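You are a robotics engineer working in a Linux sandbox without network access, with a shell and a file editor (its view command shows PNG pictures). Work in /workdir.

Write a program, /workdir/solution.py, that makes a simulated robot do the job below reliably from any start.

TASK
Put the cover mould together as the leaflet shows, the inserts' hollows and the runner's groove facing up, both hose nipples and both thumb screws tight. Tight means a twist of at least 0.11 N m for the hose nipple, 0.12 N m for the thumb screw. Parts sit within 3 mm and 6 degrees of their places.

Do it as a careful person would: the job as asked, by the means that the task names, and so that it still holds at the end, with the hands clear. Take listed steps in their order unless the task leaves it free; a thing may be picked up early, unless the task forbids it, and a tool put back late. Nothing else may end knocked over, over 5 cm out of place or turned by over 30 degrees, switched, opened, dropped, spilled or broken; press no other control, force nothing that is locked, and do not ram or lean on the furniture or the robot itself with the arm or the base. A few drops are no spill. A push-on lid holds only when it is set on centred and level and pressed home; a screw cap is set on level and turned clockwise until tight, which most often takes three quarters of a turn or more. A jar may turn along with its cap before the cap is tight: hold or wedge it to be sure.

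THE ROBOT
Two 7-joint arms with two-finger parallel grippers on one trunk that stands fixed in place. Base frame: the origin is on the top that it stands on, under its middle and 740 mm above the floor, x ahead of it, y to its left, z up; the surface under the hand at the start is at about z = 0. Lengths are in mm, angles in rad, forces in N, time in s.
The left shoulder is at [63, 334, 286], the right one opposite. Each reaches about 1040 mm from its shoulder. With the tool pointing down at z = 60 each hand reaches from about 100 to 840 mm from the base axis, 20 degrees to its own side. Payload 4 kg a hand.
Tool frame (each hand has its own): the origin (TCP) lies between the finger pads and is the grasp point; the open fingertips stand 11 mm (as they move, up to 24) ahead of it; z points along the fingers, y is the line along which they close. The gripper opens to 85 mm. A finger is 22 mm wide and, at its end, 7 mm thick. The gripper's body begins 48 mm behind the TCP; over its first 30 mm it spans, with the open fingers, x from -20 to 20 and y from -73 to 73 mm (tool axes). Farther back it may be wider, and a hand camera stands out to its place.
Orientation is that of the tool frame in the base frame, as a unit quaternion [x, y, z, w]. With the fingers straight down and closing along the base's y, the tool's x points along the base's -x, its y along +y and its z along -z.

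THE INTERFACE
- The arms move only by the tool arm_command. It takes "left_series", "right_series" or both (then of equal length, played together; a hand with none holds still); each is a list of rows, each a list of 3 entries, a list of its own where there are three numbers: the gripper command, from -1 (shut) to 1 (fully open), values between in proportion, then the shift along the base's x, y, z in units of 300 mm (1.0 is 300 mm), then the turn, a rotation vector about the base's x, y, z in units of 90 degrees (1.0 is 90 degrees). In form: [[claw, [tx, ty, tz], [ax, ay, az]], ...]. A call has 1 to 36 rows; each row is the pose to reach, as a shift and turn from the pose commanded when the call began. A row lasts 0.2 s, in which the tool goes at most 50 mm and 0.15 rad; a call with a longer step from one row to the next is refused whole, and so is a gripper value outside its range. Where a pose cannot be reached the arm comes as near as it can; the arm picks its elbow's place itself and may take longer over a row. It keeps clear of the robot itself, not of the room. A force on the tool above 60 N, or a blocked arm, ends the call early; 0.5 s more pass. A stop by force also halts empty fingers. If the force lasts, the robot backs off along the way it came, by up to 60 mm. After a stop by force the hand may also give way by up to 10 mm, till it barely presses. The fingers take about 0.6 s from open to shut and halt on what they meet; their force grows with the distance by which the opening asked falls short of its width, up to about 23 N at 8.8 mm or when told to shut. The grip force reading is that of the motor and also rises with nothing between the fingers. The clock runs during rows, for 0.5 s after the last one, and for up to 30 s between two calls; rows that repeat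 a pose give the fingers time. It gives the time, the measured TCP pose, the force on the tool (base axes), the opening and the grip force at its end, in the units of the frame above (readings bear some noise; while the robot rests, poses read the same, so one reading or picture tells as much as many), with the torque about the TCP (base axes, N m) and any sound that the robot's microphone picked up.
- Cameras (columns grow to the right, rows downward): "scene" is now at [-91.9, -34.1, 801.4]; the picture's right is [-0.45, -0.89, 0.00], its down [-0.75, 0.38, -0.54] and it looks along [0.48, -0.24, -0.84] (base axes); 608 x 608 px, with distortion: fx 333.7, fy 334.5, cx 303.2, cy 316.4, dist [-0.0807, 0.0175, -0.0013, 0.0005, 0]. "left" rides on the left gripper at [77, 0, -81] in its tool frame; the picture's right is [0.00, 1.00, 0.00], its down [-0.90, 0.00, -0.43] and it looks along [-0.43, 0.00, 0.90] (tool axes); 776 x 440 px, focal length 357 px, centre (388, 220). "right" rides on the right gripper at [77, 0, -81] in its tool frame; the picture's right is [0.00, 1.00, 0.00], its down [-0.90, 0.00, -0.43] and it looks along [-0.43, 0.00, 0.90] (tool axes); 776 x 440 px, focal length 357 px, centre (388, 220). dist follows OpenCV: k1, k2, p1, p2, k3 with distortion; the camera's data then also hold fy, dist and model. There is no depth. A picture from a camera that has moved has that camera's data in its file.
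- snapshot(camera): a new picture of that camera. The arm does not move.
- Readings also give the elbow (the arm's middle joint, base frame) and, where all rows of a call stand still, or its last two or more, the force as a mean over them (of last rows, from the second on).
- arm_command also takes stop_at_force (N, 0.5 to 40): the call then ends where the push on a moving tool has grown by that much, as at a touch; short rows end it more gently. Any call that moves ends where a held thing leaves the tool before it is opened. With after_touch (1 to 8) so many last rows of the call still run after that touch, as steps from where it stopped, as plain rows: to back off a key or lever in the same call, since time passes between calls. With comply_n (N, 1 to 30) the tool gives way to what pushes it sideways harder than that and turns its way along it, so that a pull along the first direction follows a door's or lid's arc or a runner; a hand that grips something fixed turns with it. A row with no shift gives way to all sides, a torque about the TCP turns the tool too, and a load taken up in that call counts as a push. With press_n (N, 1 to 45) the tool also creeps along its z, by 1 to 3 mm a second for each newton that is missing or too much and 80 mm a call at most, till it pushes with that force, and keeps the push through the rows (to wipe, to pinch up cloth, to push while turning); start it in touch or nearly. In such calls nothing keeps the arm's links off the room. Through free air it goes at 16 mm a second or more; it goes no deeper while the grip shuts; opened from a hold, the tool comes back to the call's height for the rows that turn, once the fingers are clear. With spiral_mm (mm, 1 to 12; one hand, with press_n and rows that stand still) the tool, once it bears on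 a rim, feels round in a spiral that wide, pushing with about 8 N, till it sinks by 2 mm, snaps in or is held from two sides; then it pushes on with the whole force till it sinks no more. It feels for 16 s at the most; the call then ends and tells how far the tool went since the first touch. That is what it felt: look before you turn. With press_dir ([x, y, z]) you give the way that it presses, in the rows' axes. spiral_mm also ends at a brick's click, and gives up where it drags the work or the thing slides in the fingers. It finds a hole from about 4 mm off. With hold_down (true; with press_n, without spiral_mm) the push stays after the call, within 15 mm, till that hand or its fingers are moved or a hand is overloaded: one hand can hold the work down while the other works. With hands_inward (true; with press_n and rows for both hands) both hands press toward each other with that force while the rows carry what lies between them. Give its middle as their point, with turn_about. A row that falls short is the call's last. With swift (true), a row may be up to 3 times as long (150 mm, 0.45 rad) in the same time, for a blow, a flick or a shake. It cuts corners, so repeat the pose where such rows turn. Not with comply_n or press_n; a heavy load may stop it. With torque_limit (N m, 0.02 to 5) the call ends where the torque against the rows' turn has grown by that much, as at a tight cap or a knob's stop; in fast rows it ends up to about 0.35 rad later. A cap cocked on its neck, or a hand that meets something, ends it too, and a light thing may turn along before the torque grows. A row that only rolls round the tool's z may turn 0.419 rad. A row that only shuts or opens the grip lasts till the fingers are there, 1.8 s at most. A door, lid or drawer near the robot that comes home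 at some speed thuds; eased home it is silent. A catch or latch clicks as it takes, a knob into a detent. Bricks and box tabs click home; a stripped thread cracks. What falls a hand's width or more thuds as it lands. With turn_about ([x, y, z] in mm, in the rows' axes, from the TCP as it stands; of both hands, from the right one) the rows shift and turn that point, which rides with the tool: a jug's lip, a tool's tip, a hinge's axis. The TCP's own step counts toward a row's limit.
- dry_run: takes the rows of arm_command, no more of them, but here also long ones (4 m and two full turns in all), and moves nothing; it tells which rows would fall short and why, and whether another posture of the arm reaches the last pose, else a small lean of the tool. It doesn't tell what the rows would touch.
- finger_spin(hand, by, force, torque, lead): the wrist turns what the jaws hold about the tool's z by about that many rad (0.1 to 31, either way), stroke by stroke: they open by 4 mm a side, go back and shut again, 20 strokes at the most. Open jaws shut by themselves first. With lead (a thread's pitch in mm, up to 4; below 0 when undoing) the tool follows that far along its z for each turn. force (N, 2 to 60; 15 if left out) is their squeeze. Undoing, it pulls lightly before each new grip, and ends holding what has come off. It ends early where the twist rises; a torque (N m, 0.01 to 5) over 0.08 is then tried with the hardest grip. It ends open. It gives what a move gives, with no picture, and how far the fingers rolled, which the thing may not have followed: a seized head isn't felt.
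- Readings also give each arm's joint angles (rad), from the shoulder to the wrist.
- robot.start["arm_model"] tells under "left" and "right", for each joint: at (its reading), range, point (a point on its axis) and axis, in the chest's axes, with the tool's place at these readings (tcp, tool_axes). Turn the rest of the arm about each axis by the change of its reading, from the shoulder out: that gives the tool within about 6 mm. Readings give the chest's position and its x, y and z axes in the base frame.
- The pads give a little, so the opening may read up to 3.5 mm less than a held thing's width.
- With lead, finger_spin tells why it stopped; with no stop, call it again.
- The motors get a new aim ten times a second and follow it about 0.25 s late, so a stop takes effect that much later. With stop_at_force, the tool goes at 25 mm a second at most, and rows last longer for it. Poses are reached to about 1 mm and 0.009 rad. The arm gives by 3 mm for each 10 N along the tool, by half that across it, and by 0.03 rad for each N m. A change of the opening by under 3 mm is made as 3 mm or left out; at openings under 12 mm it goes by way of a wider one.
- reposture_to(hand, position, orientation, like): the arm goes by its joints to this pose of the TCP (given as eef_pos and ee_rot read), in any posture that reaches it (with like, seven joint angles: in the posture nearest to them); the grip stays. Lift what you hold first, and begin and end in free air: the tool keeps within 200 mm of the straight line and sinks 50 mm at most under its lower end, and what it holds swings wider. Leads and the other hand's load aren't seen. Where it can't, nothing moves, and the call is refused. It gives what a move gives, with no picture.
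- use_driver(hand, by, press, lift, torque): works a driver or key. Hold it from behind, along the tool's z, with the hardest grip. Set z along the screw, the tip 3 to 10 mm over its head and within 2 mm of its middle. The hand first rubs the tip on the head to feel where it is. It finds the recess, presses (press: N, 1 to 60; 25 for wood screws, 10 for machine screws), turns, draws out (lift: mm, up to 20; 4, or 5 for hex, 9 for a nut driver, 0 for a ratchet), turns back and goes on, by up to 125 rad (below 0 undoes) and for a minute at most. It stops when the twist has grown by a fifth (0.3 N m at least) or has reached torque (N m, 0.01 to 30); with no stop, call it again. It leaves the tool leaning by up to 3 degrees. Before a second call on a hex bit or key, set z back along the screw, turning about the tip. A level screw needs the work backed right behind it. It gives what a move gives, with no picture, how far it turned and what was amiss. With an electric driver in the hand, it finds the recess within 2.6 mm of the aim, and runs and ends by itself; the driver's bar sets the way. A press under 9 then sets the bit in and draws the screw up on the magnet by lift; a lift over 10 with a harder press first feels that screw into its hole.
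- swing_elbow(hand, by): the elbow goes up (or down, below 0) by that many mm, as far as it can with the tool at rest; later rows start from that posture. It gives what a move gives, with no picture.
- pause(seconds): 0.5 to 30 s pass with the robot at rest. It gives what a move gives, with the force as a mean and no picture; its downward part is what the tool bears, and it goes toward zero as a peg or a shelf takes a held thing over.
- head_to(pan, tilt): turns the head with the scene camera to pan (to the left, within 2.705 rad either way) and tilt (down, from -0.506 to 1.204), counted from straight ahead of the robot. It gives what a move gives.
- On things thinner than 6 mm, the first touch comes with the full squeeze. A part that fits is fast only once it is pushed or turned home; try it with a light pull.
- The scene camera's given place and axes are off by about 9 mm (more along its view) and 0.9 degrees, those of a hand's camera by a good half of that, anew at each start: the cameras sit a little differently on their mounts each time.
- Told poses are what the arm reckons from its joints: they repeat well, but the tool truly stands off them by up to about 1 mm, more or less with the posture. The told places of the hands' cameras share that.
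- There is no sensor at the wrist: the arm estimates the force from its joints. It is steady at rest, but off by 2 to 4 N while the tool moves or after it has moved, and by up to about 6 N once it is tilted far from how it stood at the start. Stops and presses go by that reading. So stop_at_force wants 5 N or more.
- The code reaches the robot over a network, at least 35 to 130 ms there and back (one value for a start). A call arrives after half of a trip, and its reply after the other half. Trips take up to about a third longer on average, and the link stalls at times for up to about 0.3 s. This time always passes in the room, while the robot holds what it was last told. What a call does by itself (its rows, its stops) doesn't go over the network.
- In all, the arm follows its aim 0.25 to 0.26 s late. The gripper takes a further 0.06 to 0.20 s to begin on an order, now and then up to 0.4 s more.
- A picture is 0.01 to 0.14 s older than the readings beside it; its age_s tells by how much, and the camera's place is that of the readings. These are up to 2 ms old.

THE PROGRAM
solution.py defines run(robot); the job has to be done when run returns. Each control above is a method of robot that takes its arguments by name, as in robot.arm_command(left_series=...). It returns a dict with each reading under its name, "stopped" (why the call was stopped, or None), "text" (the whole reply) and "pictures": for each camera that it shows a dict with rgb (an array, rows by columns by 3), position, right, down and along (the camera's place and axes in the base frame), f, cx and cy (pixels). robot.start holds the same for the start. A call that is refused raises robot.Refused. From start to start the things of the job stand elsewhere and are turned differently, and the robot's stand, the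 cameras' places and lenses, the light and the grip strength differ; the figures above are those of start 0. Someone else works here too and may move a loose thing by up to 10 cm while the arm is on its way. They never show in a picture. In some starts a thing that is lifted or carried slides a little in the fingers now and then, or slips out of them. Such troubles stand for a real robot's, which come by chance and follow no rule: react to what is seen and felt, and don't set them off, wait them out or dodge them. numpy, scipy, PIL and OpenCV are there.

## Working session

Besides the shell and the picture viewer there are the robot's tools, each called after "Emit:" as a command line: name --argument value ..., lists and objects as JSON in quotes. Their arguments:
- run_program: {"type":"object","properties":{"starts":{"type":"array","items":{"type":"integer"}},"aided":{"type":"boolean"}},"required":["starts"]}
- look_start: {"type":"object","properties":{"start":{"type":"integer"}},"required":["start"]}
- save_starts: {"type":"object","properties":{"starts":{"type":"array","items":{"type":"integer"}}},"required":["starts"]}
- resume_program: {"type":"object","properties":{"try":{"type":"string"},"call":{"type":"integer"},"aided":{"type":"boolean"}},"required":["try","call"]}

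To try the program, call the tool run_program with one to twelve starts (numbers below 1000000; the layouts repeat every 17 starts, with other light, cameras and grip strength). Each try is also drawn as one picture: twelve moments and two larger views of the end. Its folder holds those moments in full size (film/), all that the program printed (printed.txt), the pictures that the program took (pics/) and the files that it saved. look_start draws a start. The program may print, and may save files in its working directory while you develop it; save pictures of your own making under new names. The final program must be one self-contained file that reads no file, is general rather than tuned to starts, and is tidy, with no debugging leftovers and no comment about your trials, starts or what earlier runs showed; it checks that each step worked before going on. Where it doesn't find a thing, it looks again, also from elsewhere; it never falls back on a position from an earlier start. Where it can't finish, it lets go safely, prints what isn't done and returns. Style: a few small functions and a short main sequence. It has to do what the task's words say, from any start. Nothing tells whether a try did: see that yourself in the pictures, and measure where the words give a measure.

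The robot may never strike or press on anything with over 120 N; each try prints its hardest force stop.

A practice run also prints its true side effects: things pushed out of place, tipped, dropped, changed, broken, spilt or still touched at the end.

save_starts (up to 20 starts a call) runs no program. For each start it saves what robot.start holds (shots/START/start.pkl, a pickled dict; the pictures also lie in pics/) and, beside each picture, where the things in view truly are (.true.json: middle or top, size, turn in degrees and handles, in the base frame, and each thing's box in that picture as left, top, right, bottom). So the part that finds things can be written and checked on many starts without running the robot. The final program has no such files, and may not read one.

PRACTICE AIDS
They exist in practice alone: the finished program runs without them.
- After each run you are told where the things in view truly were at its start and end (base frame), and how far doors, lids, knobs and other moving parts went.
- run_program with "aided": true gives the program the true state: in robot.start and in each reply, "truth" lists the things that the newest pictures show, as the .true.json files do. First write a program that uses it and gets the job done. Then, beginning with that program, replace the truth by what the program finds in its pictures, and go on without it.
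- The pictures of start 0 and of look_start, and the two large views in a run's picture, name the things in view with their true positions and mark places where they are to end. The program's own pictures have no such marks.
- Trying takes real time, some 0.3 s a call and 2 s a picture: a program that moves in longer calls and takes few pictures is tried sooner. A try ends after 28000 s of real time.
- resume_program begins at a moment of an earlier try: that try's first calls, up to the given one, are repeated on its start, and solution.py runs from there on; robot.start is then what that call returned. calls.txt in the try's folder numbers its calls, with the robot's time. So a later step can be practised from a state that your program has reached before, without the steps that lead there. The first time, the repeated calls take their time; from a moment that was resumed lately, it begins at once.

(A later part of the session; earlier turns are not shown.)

```bash
cd /workdir/dev; cat src/g_work.py
```

```text
# ---------------------------------------------------------------- handling

@dataclass(eq=False)
class Seat:
    shape: Shape
    host: Shape  # what its place is measured from
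    spot: np.ndarray  # the part's pose in the host's frame
    depth: float  # how far above its place the part meets the first rim
    pitch: float = 0.0  # of its thread
    thread: float = 0.0  # how far it has to be screwed down


SEATS = (
    [Seat(RUNNER, BASE, pose((0, 0, 12)), 18)]
    + [Seat(INSERT, BASE, pose((*p, 12)), 18) for p in POCKETS]
    + [Seat(NIPPLE, BASE, pose((*p, 22.6)), 7.4, 1.25, 3.75) for p in PORTS]
    + [Seat(PILLAR, BASE, pose((*p, 12)), 18) for p in CORNERS]
    + [Seat(PLATE, BASE, pose((0, 0, 42)), 30)]
    + [Seat(BUSH, PLATE, pose((*p, 0)), 30) for p in CORNERS]
    + [Seat(SPRUE, PLATE, pose(), 20), Seat(RING, PLATE, pose((0, 0, 20)), 10)]
    + [Seat(SCREW, RING, pose((*p, -4.2)), 14.2, 0.8, 4) for p in TAPS])
COVERS = {RUNNER: PLATE, INSERT: PLATE, PILLAR: PLATE, PLATE: BUSH, SPRUE: RING, RING: SCREW}
FIRM, TIGHT = 0.2, 0.125  # N m: the twist aimed at, and the least that will do if the pads slip
STROKE = 2.5


def host_of(bench, seat):
    return next(thing for thing in bench.mould if thing.shape is seat.host)


def host_in(views, bench, seat, *hiding):
    """The pose of a seat's host as some views show it, or as it is known if they show too little."""
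    host = host_of(bench, seat)
    seen = best_fit([host], views, bench.known(host) + list(hiding), 3)
    print('  host', d6(host.T, seen.T)[[0, 1, 5]], round(seen.score, 2), round(seen.evidence))  #D
    return seen.T if seen.score > 0.4 and seen.evidence > 15 else host.T


def take(bench, move):
    """Picks a part up, after a last look at it and its neighbours."""
    arm, part, grip = move.arm, move.part, move.grip
    bench.tried.append(move)
    bench.use(arm)
    arm.opening = move.opening
    bench.approach(arm, part.T @ move.take @ grip.T, HOVER)
    view = arm.view()
    seen = best_fit([part], [view], bench.known(part), 8)
    print('  pre', d6(part.T, seen.T), round(seen.score, 2))  #D
    if seen.score < 0.4:
        bench.loose.remove(part)
        bench.mistaken.append(part)
        raise Trouble(f"the {part.shape.name} is no longer where it was")
    part.T = seen.T @ move.take
    tool = part.T @ grip.T
    bench.update([view], 0.5)
    if bench.room(arm, part).spare(placed_balls(tool, arm.hand())).min() < -2:
        raise Trouble(f"something is in the way at the {part.shape.name}")
    arm.lower(tool)
    arm.grip(0)
    bench.loose = [thing for thing in bench.loose if thing is not part]
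    if abs(arm.width - grip.width) > 3:
        raise Trouble(f"the grip on the {part.shape.name} reads {arm.width:.0f} mm")
    held = inv(grip.T)
    held[[0, 2], 3] = (inv(arm.T) @ part.T)[[0, 2], 3] - (0, 0.4)
    arm.held = Thing(part.shape, held)
    arm.rise(HOVER)


def in_hand(arm, view):
    """The held part as a view shows it; it may have slid between the pads."""
    held = Thing(arm.held.shape, view.tool @ arm.held.T)
    firm = fit(held, [view], [], frame=view.tool)
    pads = view.tool @ pose((0, 0, fingertip(arm.width) - 5))
    tried = [Thing(held.shape, pads @ pose((0, 0, z), pitch=a) @ inv(pads) @ held.T)
             for z, a in product(range(-6, 13, 3), np.arange(-8, 9) * 0.08)]
    tried = sorted((slid(t, [view], [], 6) for t in tried), key=lambda t: -t.score)
    loose = max((fit(t, [view], [], (X, Y, Z, PITCH), (6, 4, 3, 2, 2, 1.5), view.tool)
                 for t in [firm] + tried[:6]), key=lambda t: t.score - norm(t.middle - held.middle) / 100)
    print('  hand', *[(step_between(arm.held.T @ pose(held.shape.middle), inv(view.tool) @ g.T @ pose(held.shape.middle))[[0, 2, 4]] * [1, 1, 57.3], round(float(g.score), 2)) for g in (firm, loose)], arm.width, [(placed(inv(view.tool), c) - placed(arm.held.T, held.shape.middle), t) for c, y, t in TRUE(held.shape, held.T)])  #D
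    alike = norm(loose.middle - firm.middle) < 2 and norm(step_between(firm.T, loose.T)[3:]) < 0.025
    if firm.score > 0.4 and (alike or firm.score > 0.85 * loose.score):
        return firm
    if loose.score < 0.45:
        raise Trouble(f"the {held.shape.name} can't be made out in the fingers")
    print('  SLID')  #D
    arm.held.T = inv(view.tool) @ loose.T
    return loose


def push_home(arm, home, feel):
    """Presses the held part down, feeling round where it bears on a rim; gives the height left."""
    force, options = 8, {}
    for _ in range(3):
        arm.press(force, arm.T[2, 3] - home[2, 3], **options)
        print('  pressed', force, step_between(home, arm.T) * [1, 1, 1, 57, 57, 57], arm.force, arm.width)  #D
        if arm.width < 3:
            raise Trouble(f"the {arm.held.shape.name} has left the fingers")
        if arm.T[2, 3] - home[2, 3] < 1.7:
            break
        force, options = (15, {"spiral_mm": 2.5}) if feel and arm.force[2] > 4.5 else (11, {})
    return arm.T[2, 3] - home[2, 3]


def let_go(arm):
    arm.grip(arm.width + 8)
    arm.held = None
    arm.rise(HOVER)


def lay_down(arm, depth):
    """Lowers the held part till it touches, by depth at most, and lets go."""
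    arm.rows(line(arm.aim, raised(arm.aim, -depth), 4), stop_at_force=5)
    let_go(arm)


def put(bench, move, seat):
    """Carries the held part to its seat, aims by one picture of both, and pushes it in."""
    arm, spot = move.arm, inv(host_of(bench, seat).T) @ move.goal
    short = max(move.grip.short, seat.thread)
    bench.approach(arm, move.goal @ inv(arm.held.T), seat.depth + 20)
    for _ in range(3):
        view = arm.view()
        part = in_hand(arm, view)
        home = host_in([view], bench, seat, part) @ spot @ inv(part.T) @ view.tool
        if bench.room(arm).spare(placed_balls(raised(home, short), hand_balls(arm.width))).min() < -4:
            raise Trouble(f"the {seat.shape.name} has slid too far in the fingers")
        if norm(step_between(arm.aim, home)[3:]) > 0.06:
            bench.approach(arm, home, seat.depth + 20)
            continue
        above = raised(home, seat.depth + 2)
        arm.glide(line(arm.aim, above, 5) + [above])
        if push_home(arm, raised(home, short), seat.shape is not PLATE) < np.clip(seat.depth / 3, 2, 5):
            bench.filled[seat] = Thing(seat.shape, raised(move.goal, seat.thread))
            return let_go(arm)
        arm.glide(line(arm.aim, raised(home, seat.depth + 20), 5))
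    raise Trouble(f"the {seat.shape.name} doesn't go in")


def set_down(bench, arm, goals):
    """Sets the held part on the mat, at the first of some poses that the arm can reach."""
    shape, grip = arm.held.shape, Grip(0, arm.width, inv(arm.held.T), 0)
    for goal in goals:
        ways = ways_to(arm, bench.room(arm), raised(goal, 2.5), shape, grip, arm.width + 8)
        for _, twist, _ in sorted(ways, key=lambda way: way[0])[:2]:
            tool = goal @ twist @ grip.T
            if arm.travel(bench.room(arm), raised(tool, 25), 25):
                return lay_down(arm, arm.aim[2, 3] - tool[2, 3] + 2)
    raise Trouble(f"there is no place to set the {shape.name} down")


# ---------------------------------------------------------------- checking

def check(bench, seat, views):
    """Makes sure that a part sits in its seat; where the views leave a doubt, it is examined."""
    part = bench.filled[seat]
    others, place = bench.known(part), host_in(views, bench, seat) @ seat.spot
    for height in np.unique(np.linspace(0, seat.thread, 3)):
        seen = best_fit([Thing(seat.shape, raised(place, height))], views, others, 3)
        print('  seat', height, d6(place, seen.T)[[0, 1, 5]], round(seen.score, 2), TRUE(seat.shape, place))  #D
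        if seen.score > 0.45 and sits(right_way_up(seen, views, others), raised(place, height), 1.3):
            part.T = seen.T
            return
    examine(bench, seat)


def sits(part, place, within):
    turned = 0 if part.shape.round else abs(np.sin(heading(inv(place) @ part.T)))
    return (norm(part.middle - placed(place, part.shape.middle)) < within
            and np.hypot(np.arccos(min(part.T[2, 2], 1)), turned) < 0.12)


def examine(bench, seat):
    """How high a part stands in its seat, by three close views; if it's out of place, the seat is vacant."""
    part, top = bench.filled[seat], (0, 0, seat.shape.height)
    views = bench.look_round(placed(part.T, top), 130 + seat.shape.radius)
    others, place = bench.known(part), host_in(views, bench, seat) @ seat.spot
    askew = [Thing(seat.shape, stepped(place, (0, 0, z, a, b, 0)))
             for z in np.arange(0, seat.depth + 4, 4) for a, b in product((0, -0.2, 0.2), repeat=2)]
    seen = right_way_up(best_fit(askew, views, others, 6, range(6)), views, others)
    height = seen.middle[2] - placed(place, seat.shape.middle)[2]
    print('  examined', seat.shape.name, d6(place, seen.T), round(seen.score, 2), TRUE(seat.shape, place))  #D
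    if seen.score > 0.35 and sits(seen, raised(place, np.clip(height, 0, seat.thread)), 3):
        part.T = pose((*seen.middle[:2], part.T[2, 3]), heading(seen.T))
        return height
    del bench.filled[seat]
    bench.add(seen if seen.score > 0.55 else None, views)
    raise Trouble(f"the {seat.shape.name} doesn't sit in its place")


def inspect(bench):
    """Looks round the mould, and examines the uncovered parts that don't seem to be as they were."""
    views = bench.look_round(placed(bench.base.T, (0, 0, 40)), 250)
    for seat, part in list(bench.filled.items()):
        if not seat.thread and all(t.shape is not COVERS.get(seat.shape) for t in bench.mould):
            seen = fit(part, views, bench.known(part))
            print('  inspect', seat.shape.name, '%.1f %.2f %d' % (apart(seen.T, part.T), seen.score, seen.sight))  #D
            if seen.sight > 60 and (seen.score < 0.4 or not sits(seen, part.T, 2.5)):
                examine(bench, seat)


# ---------------------------------------------------------------- tightening

def turning_pose(bench, shape, place):
    """The arm and its pose, as upright as can be, in which it can roll round a threaded part."""
    width = grips(shape)[0].width
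    hand = hand_balls(width + 12)
    for lean, arm in product(np.arange(0, 0.25, 0.03), sorted(bench.arms, key=lambda a: a is not bench.active)):
        point = placed(place, (0, 0, HOLDS[shape][0] + 5 + 15 * lean))
        x, y, _ = point - arm.links.shoulder
        frame, room, ways = pose(point, np.arctan2(y, x), lean), bench.room(arm), []
        for yaw in np.arange(0, 2 * PI, PI / 8):
            tool = frame @ pose(yaw=yaw, pitch=PI) @ pose((0, 0, 4 - fingertip(width)))
            stroke = [tool @ pose(yaw=a) for a in np.arange(-0.2, STROKE + 0.5, 0.2)]
            q = arm.reach(room, [raised(tool, HOVER), tool], hand)
            path = q is not None and arm.links.follow(q, stroke)
            if path and room.lets_pass([arm.links.balls(posture, hand) for posture in path]):
                ways.append((abs(q[2]) + abs(q[6] + path[-1][6]), tool))
        if ways:
            return arm, min(ways, key=lambda way: way[0])[1]
    raise Trouble(f"neither hand can turn the {shape.name}")


def screw_down(arm, tool, seat):
    """Turns a part stroke by stroke till it has twice taken the twist; gives how far down that led."""
    strokes = int(2 * PI * seat.thread / seat.pitch / STROKE) + 5
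    turned, twists = 0.0, 0
    for by, torque in [(STROKE, FIRM)] * strokes + [(0.4, TIGHT)] * 4:
        reply = arm.call("finger_spin", tool, hand=arm.name, by=by, force=60, torque=torque, lead=seat.pitch)
        turned += reply["fingers rolled"]
        twists += "twist" in (reply["stopped"] or "")
        arm.grip(arm.opening)
        arm.glide(line(arm.aim, tool))
        if twists == 2:
            print('  spun', round(turned, 2), torque)  #D
            return seat.pitch * turned / (2 * PI)
    return None


def tighten(bench, seat):
    """Screws a part tight; if that takes too few turns, it has to be seen to be down."""
    host = host_of(bench, seat)
    arm, tool = turning_pose(bench, seat.shape, host.T @ seat.spot)
    print('  turning', arm.name, 'lean %.2f' % np.arccos(-tool[2, 2]))  #D
    spot = inv(host.T) @ raised(tool, 1.5)
    bench.use(arm)
    arm.opening = grips(seat.shape)[0].width + 12
    bench.approach(arm, tool, HOVER)
    tool = host_in([arm.view()], bench, seat) @ spot
    arm.lower(tool)
    sunk = screw_down(arm, tool, seat)
    arm.rise(HOVER)
    if sunk is not None and sunk > 0.8 * seat.thread:
        check(bench, seat, [arm.view()])
    elif examine(bench, seat) > 0.75 * seat.thread:
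        bench.loose.append(bench.filled.pop(seat))
        raise Trouble(f"the {seat.shape.name} hasn't caught its thread")
    elif sunk is None:
        raise Trouble(f"the {seat.shape.name} doesn't get tight")
    bench.tight.append(seat)


# ---------------------------------------------------------------- the job

def locate(bench, shape):
    """The loose parts of a shape, or those that lie on the mould; if none is known, they are sought."""
    hides = [placed(t.T, (0, y, 0)) for t in bench.known() if t.shape in (BASE, PLATE, RACK) for y in (-50, 50)]
    seeks = [(bench.survey, None), *((bench.search, p) for p in hides), (bench.survey, 1.6), (bench.survey, -1.6)]
    while not (parts := [thing for thing in bench.loose if thing.shape is shape]):
        if bench.sought >= len(seeks):
            raise Trouble(f"no {shape.name} is to be seen")
        seek, where = seeks[bench.sought]
        bench.sought += 1
        print('  seek', shape.name, where, [(t['centre'], t['tilt']) for t in SPY.seen.get(shape.name, [])])  #D
        seek(where)
    for part in parts:
        if shape.hollow and not part.upright:
            views = bench.look_round(part.middle, 170)
            seen = best_fit([part], views, bench.known(part), 3)
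            part.T = right_way_up(seen, views, bench.known(part)).T if seen.score > 0.4 else part.T
    mould, bench.sought = Solids(bench.mould), 0
    return [t for t in parts if mould.gap(placed(t.T, shape.hull[:, :3])).min() < 2] or parts


def fill(bench, seat):
    """Takes a part to a seat, first laying it down another way if it can't go there as it lies."""
    goal = host_of(bench, seat).T @ seat.spot
    for _ in range(4):
        move = next_move(bench, locate(bench, seat.shape), goal)
        direct = apart(move.goal, goal) < 1
        print('==' if direct else '=>', seat.shape.name, move.arm.name, move.part.middle, move.part.T[2, 2].round(1), 'lean %.2f' % np.arccos(-move.grip.T[2, 2]), 'w', move.grip.width, '#', SPY.n)  #D
        take(bench, move)
        if direct:
            put(bench, move, seat)
            return check(bench, seat, [move.arm.view()])
        set_down(bench, move.arm, [move.goal])
        bench.search(move.goal[:3, 3])
    raise Trouble(f"the {seat.shape.name} can't be taken to its place as it lies")


def get_ready(bench):
    """Finds the mould base and the parts round it, as far as that hasn't been done."""
    if not bench.base:
        bench.find_mould()
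    if not bench.loose and not bench.filled:
        bench.use(min(bench.arms, key=lambda arm: norm(arm.links.shoulder - bench.base.middle)))
        bench.survey()
        print('missing', [s.name for s in bench.missing()], [(t.shape.name, t.middle.round(), round(float(t.score), 2)) for t in bench.loose if t.score < .45 or not t.upright], '#', SPY.n)  #D
    bench.use(bench.active)


def assemble(bench):
    for seat in SEATS:
        if seat not in bench.filled:
            if seat.shape is PLATE:
                inspect(bench)
            fill(bench, seat)
        if seat.thread and seat not in bench.tight:
            tighten(bench, seat)
    inspect(bench)


def free_hand(bench):
    """Sets down what the hand at work holds, or opens it, and lifts it clear."""
    arm = bench.active
    if arm.held and arm.width > 3:
        shape = arm.held.shape
        rests = shape.rests + [raised(shape.resting(arm.T @ arm.held.T), z) for z in (0, 10)]
        set_down(bench, arm, [T for rest in rests for spot in free_spots(bench, shape) for T in halts(spot, rest)])
    arm.held = None
    if arm.opening == 0:
        arm.grip(arm.width + 10)
    arm.travel(bench.room(arm), raised(arm.aim, max(140 - arm.aim[2, 3], 0)))


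def recover(bench):
    """Frees the hand after a step that went wrong, and looks at what lies there now."""
    free_hand(bench)
    bench.search(placed(bench.active.T, (0, 0, 20)))
    inspect(bench)


def attempt(bench, *steps):
    """Runs some steps and tells whether they worked."""
    try:
        for step in steps:
            step(bench)
    except Trouble as trouble:
        print("Setback:", trouble)
        print('TROUBLE', bench.active.T[:3, 3], bench.active.width, '#', SPY.n)  #D
        return False
    return True


def withdraw(bench):
    """Takes the hands clear; a part that can't be set down elsewhere is lowered where it is."""
    if not attempt(bench, free_hand) and bench.active.held:
        lay_down(bench.active, 140)
    bench.park()


def report(bench):
    for seat in SEATS:
        if seat not in bench.filled:
            print(f"Not done: a {seat.shape.name} is not in its place.")
        elif seat.thread and seat not in bench.tight:
            print(f"Not done: a {seat.shape.name} is not tight.")


def run(robot):
    bench, setbacks = Bench(robot), []
    done = attempt(bench, get_ready, assemble)
    while not done and len(setbacks) < 25 and setbacks.count(len(bench.filled)) < 6:
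        setbacks.append(len(bench.filled))
        done = attempt(bench, get_ready, recover, assemble)
    if bench.active:
        attempt(bench, withdraw)
    report(bench)
```

```bash
cd /workdir/dev; cat src/d_find.py src/e_bench.py
```

```text
# ---------------------------------------------------------------- finding

class Patch:
    """A patch of one picture."""

    def __init__(self, view, mask):
        self.view, self.pixels = view, np.argwhere(mask)[:, ::-1]
        self.border = (cv2.dilate(mask.astype(np.uint8), np.ones((7, 7))) > mask).nonzero()
        self.spot = view.ground(self.pixels.mean(0), 20)[0]
        self.distance = norm(self.spot - view.eye)
        self.area = len(self.pixels) * ((self.spot - view.eye) @ view.T[:3, 2] / view.f) ** 2

    def frame(self, z):
        """Middle and direction of the patch, if what it shows is at the height z."""
        points = self.view.ground(self.pixels, z)[:, :2].astype(np.float32)
        middle, _, angle = cv2.minAreaRect(points)
        return pose((*middle, 0), np.radians(angle))

    def share(self, mask):
        return mask[self.pixels[:, 1], self.pixels[:, 0]].mean()

    def is_cut(self):
        return self.share(self.view.rim) > 0


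def patches(view, mask, thinnest=3):
    mask = cv2.morphologyEx(mask.astype(np.uint8), cv2.MORPH_OPEN, np.ones((thinnest, thinnest)))
    count, labels, stats, _ = cv2.connectedComponentsWithStats(mask)
    return [Patch(view, labels == k) for k in range(1, count) if 60 < stats[k, 4] < 90000]


def find_base(view):
    """The mould base, from its two blue blocks; None if the view doesn't show it."""
    blocks = [p.frame(30) for p in patches(view, view.colours["blue"]) if 500 < p.area < 3500]
    found = []
    for a, b in product(blocks, blocks):
        x, y = (b - a)[:2, 3]
        if y > 0 and abs(apart(a, b) - 230) < 25:
            guess = Thing(BASE, pose((a + b)[:3, 3] / 2, np.arctan2(-x, y)))
            found.append(fit(slid(guess, [view], [], 12), [view], []))
    return max((base for base in found if base.score > 0.4), key=lambda t: t.score, default=None)


def find_bounds(views, base, free):
    """The left, right and back wall round the mat and some free balls, and what stands by the base."""
    xs, ys = np.arange(-100, 1100, 4.0), np.arange(-1200, 1200, 4.0)
    cells = np.dstack([*np.meshgrid(xs, ys), np.zeros((len(ys), len(xs)))])
    mat = np.zeros(cells.shape[:2], np.uint8)
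    for view in views:
        seen = sampled(view.colours["mat"].astype(np.uint8), view.project(cells))
        seen[norm(cells - view.eye, axis=2) > 1.8 * view.eye[2]] = 0
        mat |= cv2.morphologyEx(seen, cv2.MORPH_OPEN, np.ones((5, 5)))
    across, ahead = ys[mat.sum(1) > 20], xs[mat.sum(0) > 20]
    x, y, _, radius = (free * (1, 1, 1, 0.8)).T
    bounds = [Thing(WALL, pose((0, max(*across, *(y + radius), 600), 0), PI / 2)),
              Thing(WALL, pose((0, min(*across, *(y - radius), -420) - 3, 0), -PI / 2)),
              Thing(WALL, pose((max(*ahead, *(x + radius), 600), 0, 0)))]
    if base:
        inside, around = (cv2.boxFilter(mat, cv2.CV_32F, size, normalize=False)
                          for size in ((25, 103), (35, 115)))
        behind = (xs > base.T[0, 3] + 150) & (np.abs(ys - base.T[1, 3]) < 150)[:, None]
        gap = np.where(behind, around - 4 * inside, -1e9)
        row, column = np.unravel_index(gap.argmax(), gap.shape)
        bounds.append(Thing(LEAFLET, pose((xs[column] - 58, ys[row], 0), pitch=-LEAFLET_SLOPE)))
        bounds.append(Thing(NEIGHBOURS, base.T))
    return bounds


def guesses(shape, rest, frame):
    """A shape resting one way with its middle over a frame, at all turns that look different."""
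    steps = 1 if shape.round and abs(rest[2, 2]) > 0.99 else 48
    return [Thing(shape, frame @ pose(yaw=k * PI / 24) @ rest) for k in range(steps)]


def best_fit(things, views, others, span, free=(X, Y, YAW)):
    """The one of some guesses that fits the views best."""
    things = sorted((slid(t, views, others, span) for t in things), key=lambda t: -t.score)
    return max((fit(t, views, others, free) for t in things[:len(free)]), key=lambda t: t.score)


def align(mark, views, others):
    """Fits a camera's mounting and a thing's place so that the camera's views of it agree."""
    camera, sightings = views[0].camera, []
    starts = [Thing(mark.shape, mark.T @ pose((0, 0, z), yaw))
              for z, yaw in product((-11, 0, 11), (-0.02, 0, 0.02))]
    for view in views:
        seen = fit(best_fit(starts, [view], others, 33, (X, Y, Z, YAW)), [view], others, range(6))
        if seen.score > 0.65:
            points, pixels, _ = view.edges_of(seen, others)
            sightings.append((view, placed(inv(seen.T), points), pixels))

    def moved(change):
        camera.fix = stepped(pose(), change[:6] * MOUNT_PLAY)
        return mark.T @ pose((*change[6:8], 0), change[8] / 100)

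    def misses(change):
        T = moved(change)
        errors = [view.project(placed(T, points)) - pixels for view, points, pixels in sightings]
        return np.concatenate([change[:6], change[6:] / 30, *(error.ravel() for error in errors)])

    return fit(Thing(mark.shape, moved(least_squares(misses, np.zeros(9), loss="soft_l1").x)), views, others)


def merit(thing):
    return thing.score * max(thing.evidence, 0) ** 0.5 * (1.3 if thing.upright else 1)


def explain(patch, shape, rest, views, others):
    """How a shape that rests one way best accounts for a patch."""
    top = placed(rest, shape.hull[:, :3])[:, 2].max()
    thing = best_fit(guesses(shape, rest, patch.frame(0.75 * top)), views, others, 15)
    thing.score *= min(1.15 * patch.share(patch.view.covered([thing], 5)), 1)
    thing.score *= Solids(others).gap(placed(thing.T, shape.hull[:, :3])).min() > -4
    return thing


def showing(views, point, others):
    """The three nearest views that show a point."""
    views = [v for v in views if norm(v.eye - point) < 450 and v.shows(point[None], others)[0]]
    return sorted(views, key=lambda view: norm(view.eye - point))[:3]


def identify(patch, shapes, views, others, upright, least):
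    """The thing that a patch shows, as the nearest views see it; or None."""
    views = [patch.view] + [v for v in showing(views, patch.spot, others) if v is not patch.view][:2]
    found = [explain(patch, shape, rest, views, others)
             for shape in shapes for rest in shape.rests[:1 if upright else None]
             if 0.15 < patch.area / shape.radius ** 2 < 4.5
             and patch.share(patch.view.colours[shape.colour]) > 0.3]
    DBG(patch, found)  #D
    return max((t for t in found if t.score > least and t.evidence > 20), key=merit, default=None)


def strays(views, known, fixtures):
    """The patches on the mat that no known thing explains, the best seen first."""
    solids, found = Solids(fixtures), []
    for view in views:
        pixels = np.dstack(np.meshgrid(*(np.arange(1.5, n, 4) for n in view.size)))
        floor = view.ground(pixels.reshape(-1, 2), 1)
        off = solids.hide(floor, view.eye) | (norm(floor - view.eye, axis=1) > 1.7 * view.eye[2])
        off = np.kron(off.reshape(pixels.shape[:2]), np.ones((4, 4), bool))
        unknown = ~(view.colours["mat"] | view.covered(known + view.fingers, 7))
        found += [patch for thinnest in (3, 7) for patch in patches(view, unknown & ~off, thinnest)
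                  if unknown[patch.border].mean() < 0.4]
        unlike_walls = unknown & (view.colours["dark"] | ~view.colours["grey"])
        found += [patch for patch in patches(view, unlike_walls, 5) if 0 < patch.share(off) < 0.9
                  and view.shows(patch.spot[None], fixtures)[0] and not patch.is_cut()]
    return sorted(found, key=lambda patch: patch.distance + 300 * patch.is_cut())


def right_way_up(thing, views, others):
    """The thing, or the same turned over if its hollow shows better that way."""
    if not thing.shape.hollow:
        return thing
    over = Thing(thing.shape, thing.T @ pose(2 * thing.shape.middle, roll=PI))
    same, over = (fit(t, views, others, (), [1.5]) for t in (thing, over))
    return over if over.evidence > same.evidence else thing


def attitudes(shape):
    """Turns spread evenly over all the ways in which a shape can lie."""
    count, spins = (300, 1) if shape.round else (150, 16)
    return [pose(yaw=2.4 * k, pitch=np.arccos(1 - k / 150)) @ pose(yaw=spin * PI / 16)
            for k, spin in product(range(count), range(spins))]


def edge_volumes(view, cells, others, blur):
    """For eight directions in a view, how much each cell in space looks like an unexplained edge."""
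    seen = np.array([view.shows(layer.reshape(-1, 3), others) for layer in cells])
    pixels = view.project(cells).reshape(len(cells), -1, 2)
    kernel = np.ones((int(blur * view.f) | 1,) * 2)
    ways = [(view.slant @ (np.cos(a), np.sin(a))).clip(0) ** 3 for a in np.arange(8) * PI / 4]
    return [np.float32((sampled(cv2.dilate(way, kernel), pixels) - 0.25) * seen).reshape(cells.shape[:3])
            for way in ways]


def comb(shape, point, views, others):
    """Searches all turns and all places round a point for a shape, whatever it lies on."""
    views, cell = [view.without(others) for view in views], max(shape.radius / 11, 2.2)
    pad, (nx, ny, nz) = int(shape.radius / cell) + 1, (np.array([220, 220, 90]) / cell).astype(int)
    first = np.array([point[0] - 110, point[1] - 110, 5])
    cells = first + cell * np.stack(np.mgrid[-pad:nx + pad, -pad:ny + pad, -pad:nz + pad], axis=-1)
    volumes = [edge_volumes(view, cells, others, 1.5 * cell / norm(view.eye - point)) for view in views]
    found = []
    for T in attitudes(shape):
        thing, total = Thing(shape, pose(point) @ T @ pose(-shape.middle)), np.zeros((nx, ny, nz), np.float32)
        for view, volume in zip(views, volumes):
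            points, _, normals = (a[::3] for a in view.edges_of(thing, []))
            ways = np.round(np.arctan2(normals[:, 1], normals[:, 0]) * 8 / PI).astype(int) % 8
            for (i, j, k), way in zip(np.round((points - point) / cell).astype(int) + pad, ways):
                total += volume[way][i:i + nx, j:j + ny, k:k + nz]
        place = first + cell * np.array(np.unravel_index(total.argmax(), total.shape))
        found.append(Thing(shape, stepped(thing.T, place - point), total.max()))
    reaches = np.geomspace(2 * cell, 1.5, 8).round(1)
    best = max((fit(thing, views, others, range(6), reaches)
                for thing in sorted(found, key=lambda t: -t.score)[:40]), key=merit)
    plain = fit(best, views, [], (), [1.5])
    print('  comb', shape.name, best.middle, best.T[:3, 2], '%.2f %d %d' % (best.score, best.sight, plain.sight), TRUE(shape, best.T @ pose(shape.middle)))  #D
    return best if best.score > 0.5 and best.evidence > max(40, 0.2 * plain.sight) else None


KIT = {PLATE: 1, RACK: 1, STAND: 1, RUNNER: 1, INSERT: 4, NIPPLE: 2, PILLAR: 4, BUSH: 4,
       SPRUE: 1, RING: 1, SCREW: 2}
ROUND = [(0, 0), (170, 0), (190, -260), (10, -260), (-170, -260), (-170, 0), (-170, 260),
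         (10, 260), (190, 260)]
STRAIGHT_DOWN = 0.44
SIGHTS = [(0, 0, 330, 0, STRAIGHT_DOWN), (0, 80, 240, 1.6, 0.22), (0, -80, 190, -1.6, 0),
          (50, 0, 170, -0.3, 0), (0, -60, 170, 1.9, 0)]


class Bench:
    """The things on the bench as far as they have been seen, and the arms that work there."""

    def __init__(self, robot):
        self.arms = [Arm(robot, "right"), Arm(robot, "left")]
        self.active, self.margin = None, AMPLE
        self.free = np.vstack([arm.balls() for arm in self.arms])
        self.body = [Thing(TABLE, pose()), Thing(MAST, pose())]
        self.body += [Thing(ARM_FOOT, pose((*arm.links.shoulder[:2], 0))) for arm in self.arms]
        self.base, self.filled, self.tight = None, {}, []
        self.calibrated = {}  # the base's pose as each arm reckons it
        self.sought = 0  # searches in vain since a part was last found
        self.bounds, self.loose, self.overviews, self.tried, self.mistaken = [], [], [], [], []

    @property
    def mould(self):
        return [self.base, *self.filled.values()] if self.base else []

    def known(self, *without):
        return [thing for thing in self.mould + self.loose if thing not in without]

    def missing(self):
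        have = [thing.shape for thing in self.known() + [a.held for a in self.arms if a.held]]
        return [shape for shape in KIT if have.count(shape) < KIT[shape]]

    def other(self, arm):
        return self.arms[arm is self.arms[0]]

    def room(self, arm, *without):
        """What an arm has to keep clear of once the other one is parked."""
        other = self.other(arm)
        q = self.berths(other)[0][1] if other is self.active else other.q
        things = self.body + self.bounds + self.known(*without)
        return Room(things, other.links.balls(q, other.hand()), self.margin)

    def berths(self, arm):
        """Poses and postures in which an arm is out of the way, the best first."""
        room = Room(self.body + self.bounds, self.other(arm).balls())
        shoulder, found = pose((*arm.links.shoulder[:2], 0)), []
        for bearing in np.sign(shoulder[1, 3]) * np.arange(1.4, -0.5, -0.2):
            T = shoulder @ pose(yaw=bearing) @ pose((270, 0, 340), roll=PI)
            q = arm.reach(room, [T], hand_balls(85) + (0, 0, 0, 15))
            if q is not None:
                found.append((T, q))
        return found + [(arm.aim, arm.q)]

    def park(self):
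        """Takes the arm that has been at work out of the way."""
        for T, _ in self.berths(self.active) if self.active else ():
            if self.active.travel(self.room(self.active), T):
                break

    def use(self, arm):
        if arm is not self.active:
            self.park()
        self.active = arm
        if self.base:
            if arm not in self.calibrated:
                self.calibrate(arm)
            self.base.T = self.calibrated[arm]

    def approach(self, arm, tool, height):
        """Brings an arm's tool to some height above a pose."""
        self.use(arm)
        if not arm.travel(self.room(arm), raised(tool, height), height):
            raise Trouble(f"the {arm.name} arm has no clear way")

    def look(self, target, distance, arms=None, yaw=None, pitch=STRAIGHT_DOWN):
        """A list of one view of a point, from as near the wanted side as can be; else empty."""
        fixtures, options = Solids(self.body + self.bounds), []
        for arm, a, b in product(arms or self.arms, np.arange(-8, 8) * PI / 8, np.arange(-2, 4) * 0.22):
            T = pose(yaw=a, pitch=PI + b)
            T = stepped(T, target - placed(T @ MOUNT, (0, -0.1 * distance, distance)))
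            q = arm.links.posture(T, 0)
            if q is not None and q[1] > -0.2 and abs(q[0]) < 1.9 and fixtures.gap(np.linspace(target, (T @ MOUNT)[:3, 3], 9)[2:]).min() > 0:
                effort = 0.15 * np.abs(q - arm.q).max() if yaw is None else 1 - np.cos(a - yaw)
                options.append((abs(b - pitch) + effort + (arm is not self.active), arm, T))
        rooms = {arm: self.room(arm) for arm in self.arms}
        for _, arm, T in sorted(options, key=lambda option: option[0]):
            if arm.reach(rooms[arm], [T], hand_balls(85) + (0, 0, 0, 10)) is not None:
                if arm is not self.active:
                    self.use(arm)
                if arm.travel(self.room(arm), T):
                    if not arm.held and arm.opening < 85:
                        arm.grip(85)
                    return [arm.view()]
        return []

    def overview(self, target, distance, **options):
        """A look from high up, which also shows where the walls and the leaflet are."""
        views = self.look(np.array(target), distance, **options)
        self.overviews += views
        self.bounds = find_bounds(self.overviews, self.base, self.free)
        exact = [view for view in self.overviews for arm in self.calibrated if view.camera is arm.camera]
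        if exact:
            self.bounds[1:] = find_bounds(exact, self.base, self.free)[1:]
        return views

    def find_mould(self):
        right, left = self.arms
        for arm, x, y, yaw in [(left, 300, 300, 0), (right, 300, -250, 0), (right, 300, -30, 1),
                               (right, 300, -500, -1), (right, 450, -250, 2), (left, 450, 150, -2)]:
            for view in self.overview((x, y, 0), 520, arms=[arm], yaw=yaw):
                base = find_base(view)
                if base:
                    self.base, self.bounds = base, find_bounds(self.overviews, base, self.free)
                    return
        raise Trouble("the mould base is nowhere to be seen")

    def calibrate(self, arm):
        """Learns how an arm's camera sits on its mount, from views of the mould."""
        mark = [thing for thing in self.mould if thing.shape in (BASE, PLATE)][-1]
        views, seen = [], Thing(mark.shape, mark.T)
        for x, y, distance, yaw, pitch in SIGHTS:
            views += self.look(placed(mark.T, (x, y, mark.shape.height)), distance, [arm], yaw, pitch)
        for _ in views[:3]:
            seen = align(seen, views, self.known(mark))
        print('calib', arm.name, len(views), seen.T[:3, 3], round(heading(seen.T), 4), round(seen.score, 2), d6(pose(), arm.camera.fix))  #D
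        if seen.score < 0.65 or len(views) < 2:
            raise Trouble(f"the {arm.name} camera's views of the mould don't agree")
        self.calibrated[arm] = seen.T @ inv(mark.T) @ self.base.T

    def survey(self, yaw=None):
        """Looks all round the mould base and notes what lies there."""
        views = []
        for spot in ROUND:
            views += self.overview(placed(self.base.T, (*spot, 10)), 330, yaw=yaw)
        self.update(views, 0.36)

    def look_round(self, point, distance):
        """Views of a point from three sides."""
        views = self.look(point, distance)
        for view, change in product(views[:], (1.2, -1.2)):
            views += self.look(point, distance, None, heading(view.tool) + PI + change, 0)
        return views

    def search(self, point):
        """Looks round a point and notes the missing parts there, however they lie."""
        point = np.array([point[0], point[1], 20])
        views = self.look_round(point, 250)
        self.update(views, 0.65)
        for shape in self.missing():
            if views and shape in HOLDS:
                self.add(comb(shape, point, views, self.known() + self.bounds), views)
        return views

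    def update(self, views, least):
        """Forgets the things that are no longer in their places, and notes missing ones on the mat."""
        for thing in self.loose[:]:
            near = showing(views, thing.middle, self.known(thing) + self.body + self.bounds)
            if sum(300 / norm(view.eye - thing.middle) for view in near) > 1.2:
                seen = fit(thing, near, self.known(thing))
                if seen.score < 0.22 and seen.sight > 30:
                    print('  gone', thing.shape.name, thing.middle, round(seen.score, 2), len(near), TRUE(thing.shape, thing.T @ pose(thing.shape.middle)))  #D
                    self.loose.remove(thing)
        self.notice(views, [PLATE, RACK], least)
        for rack, socket in product([t for t in self.loose if t.shape is RACK], SOCKETS):
            pillar = Thing(PILLAR, rack.T @ pose(socket))
            if PILLAR in self.missing() and all(apart(t.T, pillar.T) > 10 for t in self.known(rack)):
                pillar = best_fit([pillar], views, self.known(), 4)
                self.add(pillar if pillar.score > 0.45 and pillar.evidence > 25 else None, views)
        self.notice(views, list(KIT)[2:], least)

    def notice(self, views, shapes, least):
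        """Notes the things on the mat: first those that plainly stand upright, then the rest."""
        found = strays(views, self.known(), self.body + self.bounds) if self.missing() else []
        for upright, least in ((True, 0.65), (False, least)):
            wanted, tried = [shape for shape in shapes if shape in self.missing()], []
            for patch in found if wanted else ():
                if (sum(norm(patch.spot - spot) < 20 for spot in tried) < 3
                        and patch.share(patch.view.covered(self.known(), 7)) < 0.5):
                    tried.append(patch.spot)
                    self.add(identify(patch, wanted, views, self.known() + self.bounds, upright, least), views)

    def is_likely(self, thing):
        """Not so if it has twice been a mistake, or if it may be a plug of the job to the left."""
        mistakes = sum(t.shape is thing.shape and apart(t.T, thing.T) < 3 for t in self.mistaken)
        return mistakes < 2 and (thing.shape is INSERT or thing.middle[1] < self.base.middle[1] + 420)

    def add(self, thing, views):
        """Notes a thing; of more than the kit has of its kind, the least likely is dropped."""
        if thing and self.is_likely(thing):
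            thing.T = right_way_up(thing, showing(views, thing.middle, []), self.known()).T
            self.loose.append(thing)
            if len(self.overviews) > 11 or len(self.mould) > 1: print('  found', thing.shape.name, thing.middle, thing.T[:3, 2], round(thing.score, 2), TRUE(thing.shape, thing.T @ pose(thing.shape.middle)))  #D
            if sum(t.shape is thing.shape for t in self.known()) > KIT[thing.shape]:
                alike = [t for t in self.loose if t.shape is thing.shape]
                self.loose.remove(min(alike, key=merit))
```

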